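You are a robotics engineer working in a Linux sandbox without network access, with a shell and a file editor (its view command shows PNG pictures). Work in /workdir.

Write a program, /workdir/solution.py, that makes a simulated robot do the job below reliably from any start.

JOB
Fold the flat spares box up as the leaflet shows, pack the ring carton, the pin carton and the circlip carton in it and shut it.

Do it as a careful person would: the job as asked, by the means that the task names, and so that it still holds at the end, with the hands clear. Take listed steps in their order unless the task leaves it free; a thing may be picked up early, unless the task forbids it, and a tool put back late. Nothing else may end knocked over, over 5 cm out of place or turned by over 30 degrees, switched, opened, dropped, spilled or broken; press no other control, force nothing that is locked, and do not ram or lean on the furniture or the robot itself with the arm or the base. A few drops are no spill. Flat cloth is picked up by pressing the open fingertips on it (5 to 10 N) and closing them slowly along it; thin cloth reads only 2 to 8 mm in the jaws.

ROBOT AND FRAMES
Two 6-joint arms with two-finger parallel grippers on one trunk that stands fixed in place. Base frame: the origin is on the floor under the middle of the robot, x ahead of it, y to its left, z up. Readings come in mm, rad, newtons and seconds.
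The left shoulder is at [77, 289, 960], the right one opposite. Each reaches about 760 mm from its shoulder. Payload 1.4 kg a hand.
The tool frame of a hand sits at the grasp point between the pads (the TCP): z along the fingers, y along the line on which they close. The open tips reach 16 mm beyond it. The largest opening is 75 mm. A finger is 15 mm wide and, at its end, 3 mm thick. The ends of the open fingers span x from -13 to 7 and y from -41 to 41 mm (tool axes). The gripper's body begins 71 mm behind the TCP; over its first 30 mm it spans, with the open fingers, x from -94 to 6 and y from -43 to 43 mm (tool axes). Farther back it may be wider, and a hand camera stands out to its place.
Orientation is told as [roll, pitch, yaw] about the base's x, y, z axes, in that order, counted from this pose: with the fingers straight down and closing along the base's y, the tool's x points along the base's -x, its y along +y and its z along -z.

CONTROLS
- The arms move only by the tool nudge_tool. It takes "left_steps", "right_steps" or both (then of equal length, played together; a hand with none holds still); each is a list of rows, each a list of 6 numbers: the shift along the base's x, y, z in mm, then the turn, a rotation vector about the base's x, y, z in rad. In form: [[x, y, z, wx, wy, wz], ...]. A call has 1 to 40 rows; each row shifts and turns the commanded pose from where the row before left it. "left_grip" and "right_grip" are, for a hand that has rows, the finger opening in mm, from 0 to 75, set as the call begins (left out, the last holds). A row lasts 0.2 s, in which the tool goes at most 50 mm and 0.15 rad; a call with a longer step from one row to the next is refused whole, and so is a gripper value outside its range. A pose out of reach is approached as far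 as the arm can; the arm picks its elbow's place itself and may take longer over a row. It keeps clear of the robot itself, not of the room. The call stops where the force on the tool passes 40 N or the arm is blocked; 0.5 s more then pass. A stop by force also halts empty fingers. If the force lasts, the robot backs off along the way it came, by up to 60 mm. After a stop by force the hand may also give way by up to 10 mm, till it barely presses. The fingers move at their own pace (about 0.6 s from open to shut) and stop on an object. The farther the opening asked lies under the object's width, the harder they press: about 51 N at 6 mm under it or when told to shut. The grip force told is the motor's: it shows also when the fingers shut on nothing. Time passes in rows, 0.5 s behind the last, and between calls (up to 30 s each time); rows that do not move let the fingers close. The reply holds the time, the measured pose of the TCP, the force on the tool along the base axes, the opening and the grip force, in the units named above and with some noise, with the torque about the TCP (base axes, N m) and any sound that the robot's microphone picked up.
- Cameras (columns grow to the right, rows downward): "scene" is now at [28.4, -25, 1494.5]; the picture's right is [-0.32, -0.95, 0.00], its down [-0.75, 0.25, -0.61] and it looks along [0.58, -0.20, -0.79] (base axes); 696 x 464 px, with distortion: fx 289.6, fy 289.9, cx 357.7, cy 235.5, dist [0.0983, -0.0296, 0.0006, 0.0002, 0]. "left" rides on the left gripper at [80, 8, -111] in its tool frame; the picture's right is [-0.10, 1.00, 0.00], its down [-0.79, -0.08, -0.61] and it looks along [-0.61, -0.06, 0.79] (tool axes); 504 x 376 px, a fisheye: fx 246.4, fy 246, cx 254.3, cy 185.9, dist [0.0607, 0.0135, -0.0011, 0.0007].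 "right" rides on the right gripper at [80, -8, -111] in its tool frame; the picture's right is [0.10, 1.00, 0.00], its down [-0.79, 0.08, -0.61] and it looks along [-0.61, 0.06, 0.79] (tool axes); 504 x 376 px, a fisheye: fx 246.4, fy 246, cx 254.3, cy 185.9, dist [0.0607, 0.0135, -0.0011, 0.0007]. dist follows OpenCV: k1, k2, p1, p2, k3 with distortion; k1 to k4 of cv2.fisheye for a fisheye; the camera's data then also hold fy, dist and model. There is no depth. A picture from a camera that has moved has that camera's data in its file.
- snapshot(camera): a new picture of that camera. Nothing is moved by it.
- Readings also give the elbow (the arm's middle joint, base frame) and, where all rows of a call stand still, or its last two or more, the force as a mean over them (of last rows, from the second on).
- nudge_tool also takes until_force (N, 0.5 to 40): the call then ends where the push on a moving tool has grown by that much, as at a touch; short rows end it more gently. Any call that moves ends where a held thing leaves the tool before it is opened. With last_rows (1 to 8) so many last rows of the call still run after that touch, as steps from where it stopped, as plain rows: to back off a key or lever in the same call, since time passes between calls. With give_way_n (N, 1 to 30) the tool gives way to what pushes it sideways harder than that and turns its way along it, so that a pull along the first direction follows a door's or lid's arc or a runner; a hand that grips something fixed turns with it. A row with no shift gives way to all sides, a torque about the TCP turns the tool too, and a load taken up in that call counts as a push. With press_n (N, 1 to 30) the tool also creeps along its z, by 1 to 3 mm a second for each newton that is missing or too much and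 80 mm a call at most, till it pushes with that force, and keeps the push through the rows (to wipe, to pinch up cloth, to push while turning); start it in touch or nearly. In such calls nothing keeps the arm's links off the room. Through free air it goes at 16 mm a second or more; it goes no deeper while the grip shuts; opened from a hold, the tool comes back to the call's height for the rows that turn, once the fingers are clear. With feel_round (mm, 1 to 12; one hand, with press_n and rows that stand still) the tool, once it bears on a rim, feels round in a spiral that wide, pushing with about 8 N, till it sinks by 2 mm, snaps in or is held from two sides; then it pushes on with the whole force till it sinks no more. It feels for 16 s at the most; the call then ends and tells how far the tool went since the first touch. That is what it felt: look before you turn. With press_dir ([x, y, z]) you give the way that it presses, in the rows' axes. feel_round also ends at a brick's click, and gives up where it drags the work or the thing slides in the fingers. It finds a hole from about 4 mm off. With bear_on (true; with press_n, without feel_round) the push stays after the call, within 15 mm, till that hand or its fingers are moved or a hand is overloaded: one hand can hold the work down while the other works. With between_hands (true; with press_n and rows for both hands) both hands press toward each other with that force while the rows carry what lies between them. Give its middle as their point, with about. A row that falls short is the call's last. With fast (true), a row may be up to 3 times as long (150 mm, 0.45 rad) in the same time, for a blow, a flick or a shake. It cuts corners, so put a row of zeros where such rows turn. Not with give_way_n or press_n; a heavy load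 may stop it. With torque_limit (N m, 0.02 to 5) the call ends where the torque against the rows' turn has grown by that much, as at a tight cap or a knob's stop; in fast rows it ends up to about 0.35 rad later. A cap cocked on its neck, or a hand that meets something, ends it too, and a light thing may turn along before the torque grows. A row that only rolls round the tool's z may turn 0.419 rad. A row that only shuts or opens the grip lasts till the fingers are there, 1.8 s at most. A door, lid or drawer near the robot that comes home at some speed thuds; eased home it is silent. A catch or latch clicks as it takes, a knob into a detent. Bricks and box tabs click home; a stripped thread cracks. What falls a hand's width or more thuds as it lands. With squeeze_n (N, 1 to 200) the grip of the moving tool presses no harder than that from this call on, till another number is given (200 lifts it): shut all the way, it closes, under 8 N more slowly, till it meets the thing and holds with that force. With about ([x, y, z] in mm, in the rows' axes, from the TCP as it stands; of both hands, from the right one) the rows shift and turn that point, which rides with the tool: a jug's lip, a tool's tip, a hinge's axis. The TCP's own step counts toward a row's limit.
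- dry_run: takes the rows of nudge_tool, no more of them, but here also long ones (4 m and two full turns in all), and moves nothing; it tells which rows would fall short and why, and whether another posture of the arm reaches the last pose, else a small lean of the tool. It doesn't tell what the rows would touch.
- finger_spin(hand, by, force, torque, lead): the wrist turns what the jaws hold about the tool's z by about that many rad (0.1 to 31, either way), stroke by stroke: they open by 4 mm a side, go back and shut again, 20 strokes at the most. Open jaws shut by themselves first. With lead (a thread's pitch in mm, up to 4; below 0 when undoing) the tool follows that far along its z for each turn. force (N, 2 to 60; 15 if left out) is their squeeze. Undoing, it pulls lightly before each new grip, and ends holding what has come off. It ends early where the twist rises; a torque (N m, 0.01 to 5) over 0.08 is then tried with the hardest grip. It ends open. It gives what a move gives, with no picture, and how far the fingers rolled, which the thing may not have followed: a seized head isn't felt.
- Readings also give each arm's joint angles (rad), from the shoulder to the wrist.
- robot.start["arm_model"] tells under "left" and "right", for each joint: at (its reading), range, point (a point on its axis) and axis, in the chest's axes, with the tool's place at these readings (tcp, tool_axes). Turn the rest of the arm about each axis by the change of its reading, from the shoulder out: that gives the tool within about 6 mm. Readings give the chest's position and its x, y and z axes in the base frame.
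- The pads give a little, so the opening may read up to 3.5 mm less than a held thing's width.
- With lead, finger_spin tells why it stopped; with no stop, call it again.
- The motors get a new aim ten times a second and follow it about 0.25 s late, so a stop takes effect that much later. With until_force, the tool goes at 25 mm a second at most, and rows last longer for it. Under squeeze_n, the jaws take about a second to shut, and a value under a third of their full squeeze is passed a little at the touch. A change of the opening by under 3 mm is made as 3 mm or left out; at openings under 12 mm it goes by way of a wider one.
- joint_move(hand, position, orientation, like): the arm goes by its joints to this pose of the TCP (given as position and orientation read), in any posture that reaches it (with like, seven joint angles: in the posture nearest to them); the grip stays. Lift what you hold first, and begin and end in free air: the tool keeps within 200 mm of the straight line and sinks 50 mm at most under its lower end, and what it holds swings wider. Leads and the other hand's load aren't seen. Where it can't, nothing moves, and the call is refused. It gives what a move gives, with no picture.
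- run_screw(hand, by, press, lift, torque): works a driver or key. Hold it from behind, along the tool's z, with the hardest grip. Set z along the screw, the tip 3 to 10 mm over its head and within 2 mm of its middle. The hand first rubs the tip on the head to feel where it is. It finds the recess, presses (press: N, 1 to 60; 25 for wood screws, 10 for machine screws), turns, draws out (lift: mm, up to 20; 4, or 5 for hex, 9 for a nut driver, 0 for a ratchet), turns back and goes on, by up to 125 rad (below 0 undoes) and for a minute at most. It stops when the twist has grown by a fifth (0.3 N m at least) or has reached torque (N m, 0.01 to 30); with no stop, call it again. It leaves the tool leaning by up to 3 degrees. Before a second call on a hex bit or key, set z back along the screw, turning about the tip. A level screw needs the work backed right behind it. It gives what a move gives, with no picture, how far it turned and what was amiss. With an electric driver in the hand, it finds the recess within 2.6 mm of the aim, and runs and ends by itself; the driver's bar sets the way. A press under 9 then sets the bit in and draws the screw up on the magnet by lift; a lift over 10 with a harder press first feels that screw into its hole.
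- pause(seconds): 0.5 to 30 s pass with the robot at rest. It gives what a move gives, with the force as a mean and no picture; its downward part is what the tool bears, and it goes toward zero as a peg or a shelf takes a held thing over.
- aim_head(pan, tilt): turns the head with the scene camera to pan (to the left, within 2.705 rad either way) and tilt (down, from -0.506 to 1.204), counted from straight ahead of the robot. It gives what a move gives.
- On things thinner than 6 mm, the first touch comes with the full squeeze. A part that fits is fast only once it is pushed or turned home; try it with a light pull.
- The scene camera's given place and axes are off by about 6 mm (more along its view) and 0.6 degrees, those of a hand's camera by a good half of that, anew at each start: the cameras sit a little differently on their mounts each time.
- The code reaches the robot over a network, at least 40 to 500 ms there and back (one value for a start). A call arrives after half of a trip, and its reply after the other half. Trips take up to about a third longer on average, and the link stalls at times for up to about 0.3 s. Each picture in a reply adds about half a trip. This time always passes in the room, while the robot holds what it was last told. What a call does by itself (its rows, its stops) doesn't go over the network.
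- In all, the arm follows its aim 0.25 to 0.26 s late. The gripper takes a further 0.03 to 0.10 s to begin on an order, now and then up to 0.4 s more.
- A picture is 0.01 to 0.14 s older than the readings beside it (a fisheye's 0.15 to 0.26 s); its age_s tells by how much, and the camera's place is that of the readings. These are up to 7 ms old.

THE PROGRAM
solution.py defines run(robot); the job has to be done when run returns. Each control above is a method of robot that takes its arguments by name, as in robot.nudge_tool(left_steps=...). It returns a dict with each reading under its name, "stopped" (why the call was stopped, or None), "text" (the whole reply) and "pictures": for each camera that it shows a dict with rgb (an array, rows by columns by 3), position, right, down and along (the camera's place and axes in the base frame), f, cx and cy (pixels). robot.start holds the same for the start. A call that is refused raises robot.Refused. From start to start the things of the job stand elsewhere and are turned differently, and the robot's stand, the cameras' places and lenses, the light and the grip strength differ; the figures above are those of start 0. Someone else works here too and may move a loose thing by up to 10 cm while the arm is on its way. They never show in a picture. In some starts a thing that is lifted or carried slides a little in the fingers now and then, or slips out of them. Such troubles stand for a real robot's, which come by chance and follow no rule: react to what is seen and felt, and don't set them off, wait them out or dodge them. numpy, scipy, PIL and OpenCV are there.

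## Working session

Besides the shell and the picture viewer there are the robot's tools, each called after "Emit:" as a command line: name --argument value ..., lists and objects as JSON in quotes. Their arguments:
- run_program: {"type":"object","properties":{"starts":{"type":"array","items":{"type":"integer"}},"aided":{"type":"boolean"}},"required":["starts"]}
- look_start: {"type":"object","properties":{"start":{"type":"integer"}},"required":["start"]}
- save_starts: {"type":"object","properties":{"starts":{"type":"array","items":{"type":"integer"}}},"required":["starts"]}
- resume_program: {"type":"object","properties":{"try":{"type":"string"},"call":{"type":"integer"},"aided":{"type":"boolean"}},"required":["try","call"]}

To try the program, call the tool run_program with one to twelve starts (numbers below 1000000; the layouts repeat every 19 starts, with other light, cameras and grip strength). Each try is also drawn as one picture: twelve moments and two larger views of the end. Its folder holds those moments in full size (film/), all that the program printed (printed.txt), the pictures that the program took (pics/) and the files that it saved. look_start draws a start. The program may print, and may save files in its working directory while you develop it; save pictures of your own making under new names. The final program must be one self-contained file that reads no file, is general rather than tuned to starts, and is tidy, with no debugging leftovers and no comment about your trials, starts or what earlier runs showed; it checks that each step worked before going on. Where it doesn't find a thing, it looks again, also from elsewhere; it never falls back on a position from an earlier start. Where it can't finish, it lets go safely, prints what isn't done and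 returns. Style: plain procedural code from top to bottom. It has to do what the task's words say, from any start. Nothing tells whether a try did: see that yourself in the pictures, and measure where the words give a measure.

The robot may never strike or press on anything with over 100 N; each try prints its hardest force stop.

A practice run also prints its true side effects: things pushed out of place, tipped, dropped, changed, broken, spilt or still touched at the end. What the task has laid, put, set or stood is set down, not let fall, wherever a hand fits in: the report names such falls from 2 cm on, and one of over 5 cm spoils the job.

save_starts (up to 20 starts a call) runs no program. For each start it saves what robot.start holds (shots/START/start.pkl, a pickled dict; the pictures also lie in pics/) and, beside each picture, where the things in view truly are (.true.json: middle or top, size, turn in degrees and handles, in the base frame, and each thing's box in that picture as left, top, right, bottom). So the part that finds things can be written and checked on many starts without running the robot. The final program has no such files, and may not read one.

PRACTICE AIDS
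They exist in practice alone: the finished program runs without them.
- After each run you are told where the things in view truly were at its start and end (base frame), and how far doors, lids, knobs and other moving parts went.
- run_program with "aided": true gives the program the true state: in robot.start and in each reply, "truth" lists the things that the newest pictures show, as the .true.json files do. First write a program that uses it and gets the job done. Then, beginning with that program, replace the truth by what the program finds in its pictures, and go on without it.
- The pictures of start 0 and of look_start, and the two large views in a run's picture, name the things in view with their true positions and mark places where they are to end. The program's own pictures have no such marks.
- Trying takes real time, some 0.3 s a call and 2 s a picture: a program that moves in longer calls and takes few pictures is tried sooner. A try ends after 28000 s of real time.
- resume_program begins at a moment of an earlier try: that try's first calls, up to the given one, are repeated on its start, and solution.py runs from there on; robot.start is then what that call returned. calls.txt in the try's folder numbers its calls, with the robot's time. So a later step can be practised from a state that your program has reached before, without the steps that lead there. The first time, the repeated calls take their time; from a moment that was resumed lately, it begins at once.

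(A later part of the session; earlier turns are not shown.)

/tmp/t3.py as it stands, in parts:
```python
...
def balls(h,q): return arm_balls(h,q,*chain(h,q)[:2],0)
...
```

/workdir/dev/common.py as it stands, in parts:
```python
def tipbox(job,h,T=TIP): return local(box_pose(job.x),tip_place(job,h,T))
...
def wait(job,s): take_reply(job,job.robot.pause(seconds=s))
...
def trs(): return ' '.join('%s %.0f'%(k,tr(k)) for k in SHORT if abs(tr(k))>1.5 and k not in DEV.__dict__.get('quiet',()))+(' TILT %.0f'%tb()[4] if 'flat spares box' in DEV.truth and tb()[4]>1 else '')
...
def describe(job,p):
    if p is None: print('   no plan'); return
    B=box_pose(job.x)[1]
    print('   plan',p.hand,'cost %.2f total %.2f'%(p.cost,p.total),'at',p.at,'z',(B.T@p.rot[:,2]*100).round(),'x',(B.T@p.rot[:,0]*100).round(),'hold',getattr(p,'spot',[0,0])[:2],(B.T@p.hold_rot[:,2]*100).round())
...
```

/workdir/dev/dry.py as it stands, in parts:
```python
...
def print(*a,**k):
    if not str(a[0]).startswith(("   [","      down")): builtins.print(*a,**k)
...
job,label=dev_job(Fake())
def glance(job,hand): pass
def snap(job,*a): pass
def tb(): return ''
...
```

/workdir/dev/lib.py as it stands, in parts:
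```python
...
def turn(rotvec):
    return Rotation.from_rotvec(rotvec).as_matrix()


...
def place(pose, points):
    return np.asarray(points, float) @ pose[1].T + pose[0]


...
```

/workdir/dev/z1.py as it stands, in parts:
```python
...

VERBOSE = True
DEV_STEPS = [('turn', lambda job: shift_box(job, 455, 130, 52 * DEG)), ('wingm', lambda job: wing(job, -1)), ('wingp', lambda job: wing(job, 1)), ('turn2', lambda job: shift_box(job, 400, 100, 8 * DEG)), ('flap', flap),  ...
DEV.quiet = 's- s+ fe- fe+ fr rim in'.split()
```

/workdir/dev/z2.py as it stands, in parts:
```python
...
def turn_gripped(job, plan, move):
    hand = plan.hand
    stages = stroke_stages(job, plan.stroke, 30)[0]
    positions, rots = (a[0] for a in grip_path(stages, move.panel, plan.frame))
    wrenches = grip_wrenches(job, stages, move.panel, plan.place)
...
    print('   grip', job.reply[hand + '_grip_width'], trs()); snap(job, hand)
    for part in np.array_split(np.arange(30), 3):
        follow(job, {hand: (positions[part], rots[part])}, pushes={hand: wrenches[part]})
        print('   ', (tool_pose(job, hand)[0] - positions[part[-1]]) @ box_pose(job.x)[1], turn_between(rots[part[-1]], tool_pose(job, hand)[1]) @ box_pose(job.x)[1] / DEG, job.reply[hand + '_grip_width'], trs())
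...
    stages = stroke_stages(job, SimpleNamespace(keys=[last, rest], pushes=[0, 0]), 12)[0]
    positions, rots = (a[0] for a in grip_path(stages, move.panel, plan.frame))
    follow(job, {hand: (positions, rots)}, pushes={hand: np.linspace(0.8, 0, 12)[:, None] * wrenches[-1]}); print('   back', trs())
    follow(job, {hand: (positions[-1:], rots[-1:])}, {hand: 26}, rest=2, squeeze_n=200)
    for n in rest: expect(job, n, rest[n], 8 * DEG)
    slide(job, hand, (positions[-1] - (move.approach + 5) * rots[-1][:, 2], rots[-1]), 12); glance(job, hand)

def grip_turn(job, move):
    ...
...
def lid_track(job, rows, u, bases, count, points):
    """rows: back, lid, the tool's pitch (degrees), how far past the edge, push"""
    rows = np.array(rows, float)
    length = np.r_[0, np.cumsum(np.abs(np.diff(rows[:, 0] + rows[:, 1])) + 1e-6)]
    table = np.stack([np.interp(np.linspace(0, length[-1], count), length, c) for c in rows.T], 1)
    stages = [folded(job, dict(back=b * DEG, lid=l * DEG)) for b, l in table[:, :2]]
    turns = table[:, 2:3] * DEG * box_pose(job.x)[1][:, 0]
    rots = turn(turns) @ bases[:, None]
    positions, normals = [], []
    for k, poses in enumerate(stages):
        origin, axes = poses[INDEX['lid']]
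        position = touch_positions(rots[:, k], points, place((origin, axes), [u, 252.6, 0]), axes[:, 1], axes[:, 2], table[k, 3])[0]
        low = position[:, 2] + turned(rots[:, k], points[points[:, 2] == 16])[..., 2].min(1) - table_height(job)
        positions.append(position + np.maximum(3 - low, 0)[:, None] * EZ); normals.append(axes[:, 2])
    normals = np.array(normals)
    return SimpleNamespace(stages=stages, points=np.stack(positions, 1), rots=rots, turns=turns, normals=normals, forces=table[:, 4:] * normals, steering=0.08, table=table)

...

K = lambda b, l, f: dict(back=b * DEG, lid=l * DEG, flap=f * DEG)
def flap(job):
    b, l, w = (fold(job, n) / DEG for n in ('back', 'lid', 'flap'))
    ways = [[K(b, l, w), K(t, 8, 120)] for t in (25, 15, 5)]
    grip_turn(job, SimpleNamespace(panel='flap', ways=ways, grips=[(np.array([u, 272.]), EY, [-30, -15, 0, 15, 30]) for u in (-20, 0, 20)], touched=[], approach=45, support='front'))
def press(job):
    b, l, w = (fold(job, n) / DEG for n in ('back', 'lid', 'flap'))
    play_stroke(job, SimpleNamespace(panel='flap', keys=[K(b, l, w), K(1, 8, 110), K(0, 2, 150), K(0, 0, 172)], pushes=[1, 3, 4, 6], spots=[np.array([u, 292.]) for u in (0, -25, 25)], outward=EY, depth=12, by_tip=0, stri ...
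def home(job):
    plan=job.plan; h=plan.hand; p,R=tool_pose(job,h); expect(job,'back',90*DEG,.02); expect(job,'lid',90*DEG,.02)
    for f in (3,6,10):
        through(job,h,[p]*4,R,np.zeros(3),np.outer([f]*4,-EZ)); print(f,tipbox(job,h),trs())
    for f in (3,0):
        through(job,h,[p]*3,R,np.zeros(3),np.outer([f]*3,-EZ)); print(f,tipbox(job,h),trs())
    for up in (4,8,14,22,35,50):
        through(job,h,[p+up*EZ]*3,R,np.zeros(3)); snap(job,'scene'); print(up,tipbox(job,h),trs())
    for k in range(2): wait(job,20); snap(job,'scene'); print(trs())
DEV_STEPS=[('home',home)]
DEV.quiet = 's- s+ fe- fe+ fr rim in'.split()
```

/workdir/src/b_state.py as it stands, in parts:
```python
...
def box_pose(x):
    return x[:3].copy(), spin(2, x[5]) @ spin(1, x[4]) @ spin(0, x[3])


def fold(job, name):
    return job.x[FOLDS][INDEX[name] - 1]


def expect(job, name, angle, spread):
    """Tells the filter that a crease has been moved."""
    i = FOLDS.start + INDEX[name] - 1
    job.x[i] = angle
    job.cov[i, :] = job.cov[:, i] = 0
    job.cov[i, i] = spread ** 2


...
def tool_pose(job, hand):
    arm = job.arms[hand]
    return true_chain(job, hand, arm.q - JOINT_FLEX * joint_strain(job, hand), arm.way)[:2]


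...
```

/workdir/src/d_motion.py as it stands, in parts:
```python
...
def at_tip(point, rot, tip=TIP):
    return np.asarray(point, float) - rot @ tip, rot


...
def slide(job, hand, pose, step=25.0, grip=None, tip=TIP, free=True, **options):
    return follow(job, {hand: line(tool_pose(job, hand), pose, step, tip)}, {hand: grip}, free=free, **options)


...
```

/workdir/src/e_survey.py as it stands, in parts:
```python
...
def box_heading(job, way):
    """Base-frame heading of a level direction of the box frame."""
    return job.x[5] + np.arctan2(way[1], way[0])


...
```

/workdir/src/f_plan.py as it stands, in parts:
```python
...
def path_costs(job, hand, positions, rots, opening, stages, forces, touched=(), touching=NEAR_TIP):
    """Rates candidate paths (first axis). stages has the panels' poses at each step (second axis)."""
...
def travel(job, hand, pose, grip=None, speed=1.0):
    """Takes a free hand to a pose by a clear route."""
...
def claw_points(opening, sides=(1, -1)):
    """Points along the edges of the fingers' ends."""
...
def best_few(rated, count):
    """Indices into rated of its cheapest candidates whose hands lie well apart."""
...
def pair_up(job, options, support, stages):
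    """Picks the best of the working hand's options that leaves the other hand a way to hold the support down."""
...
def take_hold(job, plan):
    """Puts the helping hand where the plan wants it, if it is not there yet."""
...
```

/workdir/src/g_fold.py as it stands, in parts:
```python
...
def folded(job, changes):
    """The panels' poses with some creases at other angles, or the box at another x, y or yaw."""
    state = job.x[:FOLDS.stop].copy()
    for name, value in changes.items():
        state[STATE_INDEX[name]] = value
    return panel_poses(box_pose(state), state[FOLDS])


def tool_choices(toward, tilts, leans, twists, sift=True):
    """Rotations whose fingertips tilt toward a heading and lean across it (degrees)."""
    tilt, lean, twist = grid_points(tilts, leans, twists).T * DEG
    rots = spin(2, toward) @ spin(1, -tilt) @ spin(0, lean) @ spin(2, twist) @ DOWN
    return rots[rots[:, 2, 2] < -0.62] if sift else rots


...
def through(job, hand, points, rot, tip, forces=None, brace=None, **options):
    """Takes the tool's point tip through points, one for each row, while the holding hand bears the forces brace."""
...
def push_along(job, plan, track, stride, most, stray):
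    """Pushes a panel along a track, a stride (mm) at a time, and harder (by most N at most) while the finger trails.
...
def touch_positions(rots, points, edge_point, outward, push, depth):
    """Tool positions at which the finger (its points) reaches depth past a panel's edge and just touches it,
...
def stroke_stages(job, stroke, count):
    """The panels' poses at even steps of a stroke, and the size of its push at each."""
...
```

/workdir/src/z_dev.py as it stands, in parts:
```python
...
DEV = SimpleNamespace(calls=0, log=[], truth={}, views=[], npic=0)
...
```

```bash
cd /workdir && python3 - <<'E'
s=open('dev/lidlib.py').read()
s=s[:s.index('def lid_track')]
s=s.replace("""    stages = stroke_stages(job, SimpleNamespace(keys=[last, rest]""","""    rest = getattr(move, 'rest', rest)
    stages = stroke_stages(job, SimpleNamespace(keys=[last, rest]""")
s+='''
K = lambda b, l, f: dict(back=b * DEG, lid=l * DEG, flap=f * DEG)
def flap(job):
    b, l, w = (fold(job, n) / DEG for n in ('back', 'lid', 'flap'))
    ways = [[K(b, l, w), K(t, 14, 102)] for t in (25, 15)]
    grip_turn(job, SimpleNamespace(panel='flap', ways=ways, grips=[(np.array([u, 272.]), EY, [-30, -15, 0, 15, 30]) for u in (-20, 0, 20)], touched=[], approach=45, support='front', rest=K(50, 18, 60)))

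def lid_track(job, rows, u, bases, count, every=1):
    rows = np.array(rows, float)
    length = np.r_[0, np.cumsum(np.abs(np.diff(rows[:, 0] + rows[:, 1])) + 1e-6)]
    table = np.stack([np.interp(np.linspace(0, length[-1], count), length, c) for c in rows.T], 1)
    stages = [folded(job, dict(back=b * DEG, lid=l * DEG)) for b, l in table[:, :2]]
    box = box_pose(job.x)[1]
    turns = table[:, 2:3] * DEG * box[:, 0]
    rots = turn(turns) @ bases[:, None]
    points = claw_points(WIDE, [-np.sign(bases[0, :, 1] @ box[:, 1])])[::every]
    positions, normals = [], []
    for k, poses in enumerate(stages):
        origin, axes = poses[INDEX['lid']]
        positions.append(touch_positions(rots[:, k], points, place((origin, axes), [u, 252.6, 0]), axes[:, 1], axes[:, 2], table[k, 3])[0]); normals.append(axes[:, 2])
    normals = np.array(normals)
    return SimpleNamespace(stages=stages, points=np.stack(positions, 1), rots=rots, turns=turns, normals=normals, forces=table[:, 4:] * normals, steering=0.08, table=table)

def plan_lid(job, rows):
    options = []
    for u in (-30, 0, 30):
      for twist in (90, 270):
        bases = tool_choices(box_heading(job, -EY), [0], np.arange(-30, 31, 10), [twist])
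        t = lid_track(job, rows, u, bases, 7, 3)
        positions = np.concatenate([t.points[:, :1] - 35 * t.rots[:, :1, :, 2] - 8 * t.normals[0], t.points], 1); rots = np.concatenate([t.rots[:, :1], t.rots], 1)
        for hand in HANDS:
            rated = path_costs(job, hand, positions, rots, WIDE, t.stages[:1] + t.stages, np.vstack([np.zeros(3), t.forces]), ['lid', 'flap', 'back', 'back ear-', 'back ear+'], FINGER_SIDE != 0)
            rated.costs += 3 * (1 + bases[rated.keep, 2, 2]) + 0.003 * abs(u)
            options += [SimpleNamespace(hand=hand, cost=rated.costs[i], balls=rated.balls[i], aimed=rated.aimed[i], rot=bases[rated.keep[i]], tip=np.zeros(3), at=u, points=t.points[0], forces=t.forces) for i in best_few(rated, 6)]
    return pair_up(job, options, 'rim', t.stages)

def lid_part(job, plan, rows):
    t = lid_track(job, rows, plan.at, plan.rot[None], 20); t.points, t.rots = t.points[0], t.rots[0]
    return t
AJAR = (90, 58, -36, 64, 1.5)
def up(job):
    rows = lambda: [(fold(job, 'back') / DEG, fold(job, 'lid') / DEG, -45, 22, 0.8), (88, 24, -36, 55, 1.5), AJAR]
    plan = plan_lid(job, rows()); describe(job, plan); hand = plan.hand; job.plan = plan
    take_hold(job, plan); print(tipbox(job, OTHER[hand]))
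    t = lid_part(job, plan, rows())
    travel(job, hand, (t.points[0] - 35 * t.rots[0][:, 2] - 8 * t.normals[0], t.rots[0]), WIDE); glance(job, hand)
    t = lid_part(job, plan, rows())
    slide(job, hand, (t.points[0] - 6 * t.normals[0], t.rots[0]), 8); snap(job, 'scene')
    push_along(job, plan, t, 30, 2, 25); snap(job, 'scene'); print(trs(), tb())
    expect(job, 'back', 88 * DEG, 3 * DEG); expect(job, 'lid', 60 * DEG, 4 * DEG)
def tuck(job):
    hand = OTHER[job.plan.hand]; box = box_pose(job.x)[1]; p, rot = tool_pose(job, hand); u = job.arms[hand].holds[0]; job.arms[hand].holds = None
    through(job, hand, [p + box @ d for d in ([0, 0, 0], [0, -2, 3], [0, -14, 8], [0, -28, 20], [0, -30, 45], [0, -25, 62])], rot, np.zeros(3), free=True); glance(job, hand); snap(job, 'scene'); print(trs(), tb())
    b, l, f = (fold(job, n) / DEG for n in ('back', 'lid', 'flap'))
    stages, sizes = stroke_stages(job, SimpleNamespace(keys=[K(b, l, f), K(87, 63, 104), K(87, 82, 104)], pushes=[0.5, 3.5, 3.5]), 20)
    normals = np.array([s[INDEX['flap']][1][:, 2] for s in stages]); cloud = claw_points(0); cloud = cloud[cloud[:, 2] == 16]
    tip = cloud[(cloud @ rot.T @ normals[8]).argmax()] * [0, 1, 1] + [0.5, 0, 0]
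    points = np.array([place(s[INDEX['flap']], [u / 2, 252.6 + 18, -HALF_CARD]) for s in stages])
    slide(job, hand, at_tip(points[0] - 8 * normals[0], rot, tip), 8, tip=tip)
    push_along(job, SimpleNamespace(hand=hand, rot=rot, tip=tip), SimpleNamespace(points=points, normals=normals, forces=sizes[:, None] * normals, steering=0.08), 7, 3, 10); snap(job, 'scene', hand); print(trs(), tb())
def home(job):
    plan = job.plan; hand = OTHER[plan.hand]
    push_along(job, plan, lid_part(job, plan, [AJAR, (90, 81, -13, 64, 2)]), 12, 2, 12)
    p, rot = tool_pose(job, hand); box = box_pose(job.x)[1]
    through(job, hand, [p + box @ d for d in ([0, -1, 0], [0, -5, 3], [0, -14, 10], [0, -25, 25])], rot, np.zeros(3), free=True); print(trs())
    push_along(job, plan, lid_part(job, plan, [(90, 81, -13, 64, 2), (90, 92, -2, 64, 4)]), 6, 4, 12); snap(job, 'scene', hand); print(trs(), tb())
def release(job):
    h=job.plan.hand; p,R=tool_pose(job,h); box = box_pose(job.x)[1]
    for up in (3,8,14,22,40):
        through(job,h,[p+up*EZ+min(up,10)*box[:,1]]*3,R,np.zeros(3)); snap(job,'scene'); print(up,trs())
    for k in range(3): wait(job,20); snap(job,'scene'); print(trs())
'''
open('dev/lidlib.py','w').write(s)
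open('dev/z2.py','w').write(s+'''
VERBOSE = True
DEV_STEPS = [('flap', flap), ('up', up), ('tuck', tuck), ('home', home), ('release', release)]
DEV.quiet = 's- s+ fe- fe+ fr rim in be- be+'.split()
''')
E
./build.py z2 066_start4 flap && python3 dev/dry.py "VERBOSE=False; pairs()" 2>&1| grep -E "^---|plan|Fail|Err|File|hold" | cut -c1-180
```

```text
resume 066_start4 call 440
--- flap
     left 0.27 n 22 best hold 0.4 strain 0.0 gap 30 35 [ 25. -68.  24.] min hold 0.4
     left 0.27 n 22 best hold 0.6 strain 0.0 gap 36 52 [  0. -68.  24.] min hold 0.4
     left 0.27 n 22 best hold 0.6 strain 0.0 gap 42 58 [  0. -68.  24.] min hold 0.4
   plan left cost 0.35 total 0.78 at (array([  0., 272.]), 30, np.int64(1), {'back': 15, 'lid': 14, 'flap': 102}) z [ 50. -55. -67.] x [-87. -32. -39.] hold [ 25. -68.] [ 17.  -0. 
--- up
     left 0.00 n 93 best hold 1.6 strain 0.0 gap 96 114 [-50.  -69.   49.6] min hold 1.6
     left 0.09 n 93 best hold 1.6 strain 0.0 gap 91 115 [-50.  -69.   49.6] min hold 1.6
     left 0.09 n 93 best hold 1.6 strain 0.0 gap 102 116 [-50.  -69.   49.6] min hold 1.6
   plan left cost 0.00 total 1.56 at 0 z [   0.   -0. -100.] x [-100.   -0.   -0.] hold [-50. -69.] [  0.  62. -79.]
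--- tuck
--- home
--- release
```

```bash
cd /workdir && ls && wc -l src/*.py dev/*.py && cat dev/lidlib.py
```

```text
build.py
dev
p
pics
runs
shots
solution.py
src
start0
   287 src/a_base.py
   178 src/b_state.py
   253 src/c_vision.py
   156 src/d_motion.py
    79 src/e_survey.py
   382 src/f_plan.py
   344 src/g_fold.py
    99 src/z_dev.py
    26 dev/bodyfit.py
    14 dev/bodyfit2.py
    16 dev/calls.py
    30 dev/common.py
    53 dev/dry.py
    40 dev/errfit.py
    40 dev/exp1.py
    35 dev/exp2.py
    23 dev/exp3.py
    18 dev/fing.py
    61 dev/flatfit.py
    37 dev/geo.py
    32 dev/kin.py
    21 dev/lagfit.py
    23 dev/leads.py
   936 dev/lib.py
   197 dev/lidlib.py
     9 dev/mont.py
    17 dev/offline.py
    15 dev/rect.py
    16 dev/refine.py
     9 dev/scan.py
    41 dev/sil.py
    25 dev/stiff.py
    13 dev/top.py
    32 dev/x1.py
    37 dev/x2.py
    29 dev/x3.py
    43 dev/x4.py
    16 dev/x5.py
    44 dev/x6.py
    24 dev/x7.py
     7 dev/x8.py
    33 dev/x9.py
    11 dev/y1.py
    20 dev/y2.py
     7 dev/y3.py
    55 dev/y4.py
   133 dev/y5.py
   131 dev/y6.py
   133 dev/y7.py
   132 dev/y8.py
   175 dev/y9.py
   186 dev/z1.py
   201 dev/z2.py
  4974 total
def grip_frames(spot, outward, slants, flips=(1, -1)):
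    """Tool poses in a panel's frame whose fingertips reach to spot from outside."""
    rots = []
    for slant in slants:
        z = -spin(2, slant * DEG) @ outward
        rots += [np.column_stack([np.cross(flip * EZ, z), flip * EZ, z]) for flip in flips]
    rots = np.array(rots)
    return np.array([*spot, 0]) - rots @ TIP, rots

def grip_path(stages, name, frames):
    poses = [stage[INDEX[name]] for stage in stages]
    return (np.stack([place(pose, frames[0]) for pose in poses], 1), np.stack([pose[1] @ frames[1] for pose in poses], 1))

def crease_angle(poses, k):
    panel = PANELS[k]
    way = poses[panel.parent][1].T @ poses[k][1] @ panel.way
    return np.arctan2(way[2], way @ panel.way)

def bending_wrench(job, poses, name, point):
    """Force and moment at a point of a panel that hold the creases between it and the floor at their angles."""
    rows, moments = [], []
    for k in PANELS[INDEX[name]].line:
        panel, rest = PANELS[k], job.x[FOLDS][k - 1]
        axis = poses[k][1] @ panel.axis
        rows.append(np.r_[np.cross(axis, point - place(poses[k], panel.point)), 150 * axis])
        moments.append(crease_moment(panel.name) * np.clip((crease_angle(poses, k) - rest) / max(13 * DEG, 0.9 * rest), -1, 1))
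    return np.linalg.lstsq(np.array(rows), moments, rcond=0.02)[0] * [1, 1, 1, 150, 150, 150]

def grip_wrenches(job, stages, name, spot):
    return np.array([bending_wrench(job, poses, name, place(poses[INDEX[name]], [*spot, 0])) for poses in stages])

def plan_grip(job, move):
    options = []
    for keys in move.ways:
        stroke = SimpleNamespace(keys=keys, pushes=[0] * len(keys))
        stages = stroke_stages(job, stroke, 7)[0]
        for spot, outward, slants in move.grips:
            frames = grip_frames(spot, outward, slants)
            positions, rots = grip_path(stages, move.panel, frames)
            positions = np.concatenate([positions[:, :1] - move.approach * rots[:, :1, :, 2], positions], 1)
            rots = np.concatenate([rots[:, :1], rots], 1)
            wrenches = grip_wrenches(job, stages[:1] + stages, move.panel, spot)
            for hand in HANDS:
                rated = path_costs(job, hand, positions, rots, 3, stages[:1] + stages, wrenches, [move.panel] + move.touched, FINGER_SIDE != 0)
                for i in range(len(rated.keep)):
                    k = rated.keep[i]
                    options.append(SimpleNamespace(hand=hand, cost=rated.costs[i] + (1 + rots[k, :, 2, 2]).max(), balls=rated.balls[i], aimed=rated.aimed[i], rot=rots[k, 0], place=spot,
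                        frame=(frames[0][k:k+1], frames[1][k:k+1]), stroke=stroke, at=(spot, slants[k // 2], k % 2, {n: round(a / DEG) for n, a in keys[-1].items()}),
                        points=positions[k] + rots[k] @ TIP, forces=wrenches[:, :3]))
    return pair_up(job, options, move.support, stages)

def turn_gripped(job, plan, move):
    hand = plan.hand
    stages = stroke_stages(job, plan.stroke, 30)[0]
    positions, rots = (a[0] for a in grip_path(stages, move.panel, plan.frame))
    wrenches = grip_wrenches(job, stages, move.panel, plan.place)
    follow(job, {hand: (positions[:1], rots[:1])}, {hand: 0}, rest=8, squeeze_n=45)
    print('   grip', job.reply[hand + '_grip_width'], trs()); snap(job, hand)
    for part in np.array_split(np.arange(30), 3):
        follow(job, {hand: (positions[part], rots[part])}, pushes={hand: wrenches[part]})
        print('   ', (tool_pose(job, hand)[0] - positions[part[-1]]) @ box_pose(job.x)[1], turn_between(rots[part[-1]], tool_pose(job, hand)[1]) @ box_pose(job.x)[1] / DEG, job.reply[hand + '_grip_width'], trs())
    wait(job, getattr(move,'hold',3)); snap(job, hand, 'scene'); print('   held', trs())
    last = plan.stroke.keys[-1]; rest = {n: min(last[n], max(plan.stroke.keys[0][n], KEPT_SHARE * max(key[n] for key in plan.stroke.keys))) for n in last}
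    rest = getattr(move, 'rest', rest)
    stages = stroke_stages(job, SimpleNamespace(keys=[last, rest], pushes=[0, 0]), 12)[0]
    positions, rots = (a[0] for a in grip_path(stages, move.panel, plan.frame))
    follow(job, {hand: (positions, rots)}, pushes={hand: np.linspace(0.8, 0, 12)[:, None] * wrenches[-1]}); print('   back', trs())
    follow(job, {hand: (positions[-1:], rots[-1:])}, {hand: 26}, rest=2, squeeze_n=200)
    for n in rest: expect(job, n, rest[n], 8 * DEG)
    slide(job, hand, (positions[-1] - (move.approach + 5) * rots[-1][:, 2], rots[-1]), 12); glance(job, hand)

def grip_turn(job, move):
    plan = plan_grip(job, move); describe(job, plan); hand = plan.hand
    take_hold(job, plan)
    for last in (0, 1):
        plan.stroke.keys[0] = {n: fold(job, n) for n in plan.stroke.keys[0]}
        positions, rots = (a[0] for a in grip_path([present_panels(job)], move.panel, plan.frame))
        if not last:
            travel(job, hand, (positions[0] - move.approach * rots[0][:, 2], rots[0]), 45); glance(job, hand)
    slide(job, hand, (positions[0], rots[0]), 10); settle(job, hand, (positions[0], rots[0]))
    turn_gripped(job, plan, move)

def lidset(job):
    known(job)
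    lift_edge(job, SimpleNamespace(crease='lid', panel='flap', spots=[np.array([u, 292.]) for u in (0, -40, 40)], rise=40 * DEG, support='floor', giving={'back': 7 * DEG, 'flap': 4 * DEG}, stride=45))

def lidlift(job):
    K = lambda b, l: dict(back=b * DEG, lid=l * DEG)
    move = SimpleNamespace(panel='lid', ways=[[K(10, 42), K(50, 32), K(88, l)] for l in (12, 4)], grips=[(np.array([u, 234.]), EY, [-30, -15, 0, 15, 30]) for u in (-40, 0, 40)], touched=['flap'], approach=20, support='floor')
    plan = plan_grip(job, move); describe(job, plan); hand = plan.hand
    take_hold(job, plan)
    for last in (0, 1):
        stages = stroke_stages(job, SimpleNamespace(keys=[{n: fold(job, n) for n in ('back', 'lid')}, plan.stroke.keys[0]], pushes=[0, 0]), 12)[0]
        edge = np.array([place(poses[INDEX['flap']], [plan.place[0], 292, 0]) for poses in stages])
        end, rot = (a[0, 0] for a in grip_path(stages[-1:], 'lid', plan.frame))
        normal = stages[-1][INDEX['lid']][1][:, 2]
        path = end + edge - edge[-1] + np.interp(np.arange(12), [0, 2, 8, 11], [8, 22, 22, 0])[:, None] * normal - np.interp(np.arange(12), [0, 3, 9], [34, 34, 0])[:, None] * rot[:, 2]
        if not last:
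            travel(job, hand, (path[0] - 40 * rot[:, 2], rot), 48); glance(job, hand)
    slide(job, hand, (path[0], rot), 12)
    through(job, hand, path[1:10], rot, np.zeros(3), np.minimum(np.arange(9) / 3, 1)[:, None] * 0.9 * normal); print('   scooped', trs())
    turn_gripped(job, plan, move)

def shift_box(job, x, y, yaw):
    park(job, 'left')
    options = []
    def stages(n): return [folded(job, dict(zip(('x', 'y', 'yaw'), p))) for p in np.linspace(job.x[[0, 1, 5]], [x, y, yaw], n)]
    for u in (-40, 0, 40):
        frames = grip_frames(np.array([u, -96.]), -EY, np.arange(-40, 41, 10)); frames = frames[0] + 3 * EZ, frames[1]
        positions, rots = grip_path(stages(4), 'front', frames)
        for hand in HANDS[1:]:
            rated = path_costs(job, hand, positions, rots, PINCH_OPENING, stages(4), np.zeros(3), FRONT_PANELS, FINGER_SIDE != 0)
            options += [SimpleNamespace(hand=hand, cost=rated.costs[i] + 1 + rots[k, 0, 2, 2], rot=rots[k, 0], u=u) for i, k in enumerate(rated.keep)]
    plan = min(options, key=lambda o: o.cost); hand = plan.hand; print('   shift', hand, plan.cost, plan.u)
    pinch_front(job, hand, np.array([plan.u, -68, 24.]), plan.rot)
    tool = tool_pose(job, hand); box = box_pose(job.x); held = local(box, tool[0]), box[1].T @ tool[1]
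    poses = [s[0] for s in stages(16)][1:]
    follow(job, {hand: (np.array([place(p, held[0]) for p in poses]), np.array([p[1] @ held[1] for p in poses]))}, free=True)
    tool = tool_pose(job, hand); rot = tool[1] @ held[1].T; p = tool[0] - rot @ held[0]
    job.x[[0, 1, 5]] = p[0], p[1], heading_of(rot[:, 0]); loosen(job, 4)
    through(job, hand, [tool[0] - EZ] * 4, tool[1], np.zeros(3), np.outer([0.1, 0.2, 0.35, 0.5], -HOLD_FORCE * EZ)); job.arms[hand].hold_aim = job.arms[hand].aim.copy()
    glance(job, hand)
def wing(job, s):
    name = 'wing' + TAG[s]; b, l, w = fold(job, 'back'), fold(job, 'lid'), fold(job, name)
    ways = [[{'back': b, name: w}, {'back': b + t * DEG, name: w + 40 * DEG}, {'back': b + t * DEG, name: 157 * DEG}] for t in (0, -15, 15)]
    grip_turn(job, SimpleNamespace(panel=name, ways=ways, grips=[(np.array([s * 122, 220.]), EY, [-s * a for a in (0, 10, 20, 30)])], touched=['lid', '~flap'], approach=45, support='front'))

K = lambda b, l, f: dict(back=b * DEG, lid=l * DEG, flap=f * DEG)
def flap(job):
    b, l, w = (fold(job, n) / DEG for n in ('back', 'lid', 'flap'))
    ways = [[K(b, l, w), K(t, 14, 102)] for t in (25, 15)]
    grip_turn(job, SimpleNamespace(panel='flap', ways=ways, grips=[(np.array([u, 272.]), EY, [-30, -15, 0, 15, 30]) for u in (-20, 0, 20)], touched=[], approach=45, support='front', rest=K(50, 18, 60)))

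def lid_track(job, rows, u, bases, count, every=1):
    rows = np.array(rows, float)
    length = np.r_[0, np.cumsum(np.abs(np.diff(rows[:, 0] + rows[:, 1])) + 1e-6)]
    table = np.stack([np.interp(np.linspace(0, length[-1], count), length, c) for c in rows.T], 1)
    stages = [folded(job, dict(back=b * DEG, lid=l * DEG)) for b, l in table[:, :2]]
    box = box_pose(job.x)[1]
    turns = table[:, 2:3] * DEG * box[:, 0]
    rots = turn(turns) @ bases[:, None]
    points = claw_points(WIDE, [-np.sign(bases[0, :, 1] @ box[:, 1])])[::every]
    positions, normals = [], []
    for k, poses in enumerate(stages):
        origin, axes = poses[INDEX['lid']]
        positions.append(touch_positions(rots[:, k], points, place((origin, axes), [u, 252.6, 0]), axes[:, 1], axes[:, 2], table[k, 3])[0]); normals.append(axes[:, 2])
    normals = np.array(normals)
    return SimpleNamespace(stages=stages, points=np.stack(positions, 1), rots=rots, turns=turns, normals=normals, forces=table[:, 4:] * normals, steering=0.08, table=table)

def plan_lid(job, rows):
    options = []
    for u in (-30, 0, 30):
      for twist in (90, 270):
        bases = tool_choices(box_heading(job, -EY), [0], np.arange(-30, 31, 10), [twist])
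        t = lid_track(job, rows, u, bases, 7, 3)
        positions = np.concatenate([t.points[:, :1] - 35 * t.rots[:, :1, :, 2] - 8 * t.normals[0], t.points], 1); rots = np.concatenate([t.rots[:, :1], t.rots], 1)
        for hand in HANDS:
            rated = path_costs(job, hand, positions, rots, WIDE, t.stages[:1] + t.stages, np.vstack([np.zeros(3), t.forces]), ['lid', 'flap', 'back', 'back ear-', 'back ear+'], FINGER_SIDE != 0)
            rated.costs += 3 * (1 + bases[rated.keep, 2, 2]) + 0.003 * abs(u)
            options += [SimpleNamespace(hand=hand, cost=rated.costs[i], balls=rated.balls[i], aimed=rated.aimed[i], rot=bases[rated.keep[i]], tip=np.zeros(3), at=u, points=t.points[0], forces=t.forces) for i in best_few(rated, 6)]
    return pair_up(job, options, 'rim', t.stages)

def lid_part(job, plan, rows):
    t = lid_track(job, rows, plan.at, plan.rot[None], 20); t.points, t.rots = t.points[0], t.rots[0]
    return t
AJAR = (90, 58, -36, 64, 1.5)
def up(job):
    rows = lambda: [(fold(job, 'back') / DEG, fold(job, 'lid') / DEG, -45, 22, 0.8), (88, 24, -36, 55, 1.5), AJAR]
    plan = plan_lid(job, rows()); describe(job, plan); hand = plan.hand; job.plan = plan
    take_hold(job, plan); print(tipbox(job, OTHER[hand]))
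    t = lid_part(job, plan, rows())
    travel(job, hand, (t.points[0] - 35 * t.rots[0][:, 2] - 8 * t.normals[0], t.rots[0]), WIDE); glance(job, hand)
    t = lid_part(job, plan, rows())
    slide(job, hand, (t.points[0] - 6 * t.normals[0], t.rots[0]), 8); snap(job, 'scene')
    push_along(job, plan, t, 30, 2, 25); snap(job, 'scene'); print(trs(), tb())
    expect(job, 'back', 88 * DEG, 3 * DEG); expect(job, 'lid', 60 * DEG, 4 * DEG)
def tuck(job):
    hand = OTHER[job.plan.hand]; box = box_pose(job.x)[1]; p, rot = tool_pose(job, hand); u = job.arms[hand].holds[0]; job.arms[hand].holds = None
    through(job, hand, [p + box @ d for d in ([0, 0, 0], [0, -2, 3], [0, -14, 8], [0, -28, 20], [0, -30, 45], [0, -25, 62])], rot, np.zeros(3), free=True); glance(job, hand); snap(job, 'scene'); print(trs(), tb())
    b, l, f = (fold(job, n) / DEG for n in ('back', 'lid', 'flap'))
    stages, sizes = stroke_stages(job, SimpleNamespace(keys=[K(b, l, f), K(87, 63, 104), K(87, 82, 104)], pushes=[0.5, 3.5, 3.5]), 20)
    normals = np.array([s[INDEX['flap']][1][:, 2] for s in stages]); cloud = claw_points(0); cloud = cloud[cloud[:, 2] == 16]
    tip = cloud[(cloud @ rot.T @ normals[8]).argmax()] * [0, 1, 1] + [0.5, 0, 0]
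    points = np.array([place(s[INDEX['flap']], [u / 2, 252.6 + 18, -HALF_CARD]) for s in stages])
    slide(job, hand, at_tip(points[0] - 8 * normals[0], rot, tip), 8, tip=tip)
    push_along(job, SimpleNamespace(hand=hand, rot=rot, tip=tip), SimpleNamespace(points=points, normals=normals, forces=sizes[:, None] * normals, steering=0.08), 7, 3, 10); snap(job, 'scene', hand); print(trs(), tb())
def home(job):
    plan = job.plan; hand = OTHER[plan.hand]
    push_along(job, plan, lid_part(job, plan, [AJAR, (90, 81, -13, 64, 2)]), 12, 2, 12)
    p, rot = tool_pose(job, hand); box = box_pose(job.x)[1]
    through(job, hand, [p + box @ d for d in ([0, -1, 0], [0, -5, 3], [0, -14, 10], [0, -25, 25])], rot, np.zeros(3), free=True); print(trs())
    push_along(job, plan, lid_part(job, plan, [(90, 81, -13, 64, 2), (90, 92, -2, 64, 4)]), 6, 4, 12); snap(job, 'scene', hand); print(trs(), tb())
def release(job):
    h=job.plan.hand; p,R=tool_pose(job,h); box = box_pose(job.x)[1]
    for up in (3,8,14,22,40):
        through(job,h,[p+up*EZ+min(up,10)*box[:,1]]*3,R,np.zeros(3)); snap(job,'scene'); print(up,trs())
    for k in range(3): wait(job,20); snap(job,'scene'); print(trs())
```

Emit:
resume_program --try "066_start4" --call 440 --aided true

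```text
start 4: the program ran to its end; ended at 998 s after 51 calls; force stops 1, the hardest at 43 N; side effects: kit box front is still touched; kit box inner is still touched; picture: runs/068_start4/film.png
truly, at the start (base frame, mm): flat spares box middle [372.0, 136.0, 741.0], turned 2.0 degrees; ring carton middle [448.0, -132.0, 749.0], turned 167.0 degrees; flat spares box inside top [372.0, 137.0, 743.0], turned 2.0 degrees; pin carton middle [535.0, -189.0, 750.0], turned -83.0 degrees; circlip carton middle [525.0, -75.0, 749.0], turned -74.0 degrees; flat spares box left side middle [251.0, 132.0, 741.0], turned to 0.0 degrees (shut 90.0, open 0.0); flat spares box left front ear middle [255.0, 34.0, 741.0], turned to -0.0 degrees (shut 90.0, open 0.0); flat spares box front wall middle [375.0, 40.0, 741.0], turned to -0.0 degrees (shut 90.0, open 0.0); flat spares box wall top middle [376.0, 13.0, 741.0], turned to -0.0 degrees (shut 90.0, open 0.0); flat spares box inner wall middle [377.0, -14.0, 741.0], turned to -0.0 degrees (shut 90.0, open 0.0); flat spares box left back ear middle [248.0, 227.0, 741.0], turned to 0.0 degrees (shut 90.0, open 0.0); flat spares box back wall middle [369.0, 231.0, 741.0], turned to -0.0 degrees (shut 90.0, open 0.0); flat spares box right side middle [492.0, 140.0, 741.0], turned to 0.0 degrees (shut 90.0, open 0.0); flat spares box right front ear middle [496.0, 42.0, 741.0], turned to -0.0 degrees (shut 90.0, open 0.0); flat spares box right back ear middle [489.0, 235.0, 741.0], turned to 0.0 degrees (shut 90.0, open 0.0); flat spares box left lid wing middle [255.0, 321.0, 741.0], turned to 0.0 degrees (shut 90.0, open 0.0)
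truly, at the end (base frame, mm): flat spares box middle [309.0, 71.0, 917.0], turned 23.0 degrees; ring carton middle [448.0, -132.0, 749.0], turned 167.0 degrees; flat spares box inside top [309.0, 71.0, 920.0], turned 23.0 degrees; pin carton middle [535.0, -189.0, 750.0], turned -83.0 degrees; circlip carton middle [525.0, -75.0, 749.0], turned -74.0 degrees; flat spares box inner wall middle [334.0, 12.0, 888.0], turned to 99.8 degrees (shut 90.0, open 0.0); flat spares box front wall middle [335.0, 9.0, 882.0], turned to 89.6 degrees (shut 90.0, open 0.0); flat spares box wall top middle [341.0, -5.0, 902.0], turned to 80.7 degrees (shut 90.0, open 0.0); flat spares box left front ear middle [272.0, -16.0, 885.0], turned to 89.6 degrees (shut 90.0, open 0.0); flat spares box right side middle [405.0, 92.0, 935.0], turned to 88.8 degrees (shut 90.0, open 0.0); flat spares box left side middle [226.0, 17.0, 934.0], turned to 88.8 degrees (shut 90.0, open 0.0); flat spares box right back ear middle [362.0, 125.0, 984.0], turned to 89.7 degrees (shut 90.0, open 0.0); flat spares box left back ear middle [233.0, 70.0, 983.0], turned to 91.1 degrees (shut 90.0, open 0.0); flat spares box back wall middle [285.0, 126.0, 991.0], turned to 17.7 degrees (shut 90.0, open 0.0); flat spares box lid middle [278.0, 142.0, 1078.0], turned to 20.1 degrees (shut 90.0, open 0.0); flat spares box right lid wing middle [380.0, 182.0, 1082.0], turned to 8.9 degrees (shut 90.0, open 0.0)
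truly, parts that move: flat spares box left side turns from 90 (shut) to 0 (open) degrees: 0 at the start, 0 to 88.8 on the way, 88.8 at the end; flat spares box left front ear turns from 90 (shut) to 0 (open) degrees: -0 at the start, -0 to 89.9 on the way, 89.6 at the end; flat spares box front wall turns from 90 (shut) to 0 (open) degrees: -0 at the start, -0 to 90.2 on the way, 89.6 at the end; flat spares box wall top turns from 90 (shut) to 0 (open) degrees: -0 at the start, -0 to 81.5 on the way, 80.7 at the end; flat spares box inner wall turns from 90 (shut) to 0 (open) degrees: -0 at the start, -0 to 100.3 on the way, 99.8 at the end; flat spares box left back ear turns from 90 (shut) to 0 (open) degrees: 0 at the start, 0 to 91.2 on the way, 91.1 at the end; flat spares box back wall turns from 90 (shut) to 0 (open) degrees: -0 at the start, -43.9 to 69 on the way, 17.7 at the end; flat spares box right side turns from 90 (shut) to 0 (open) degrees: 0 at the start, 0 to 88.8 on the way, 88.8 at the end
```

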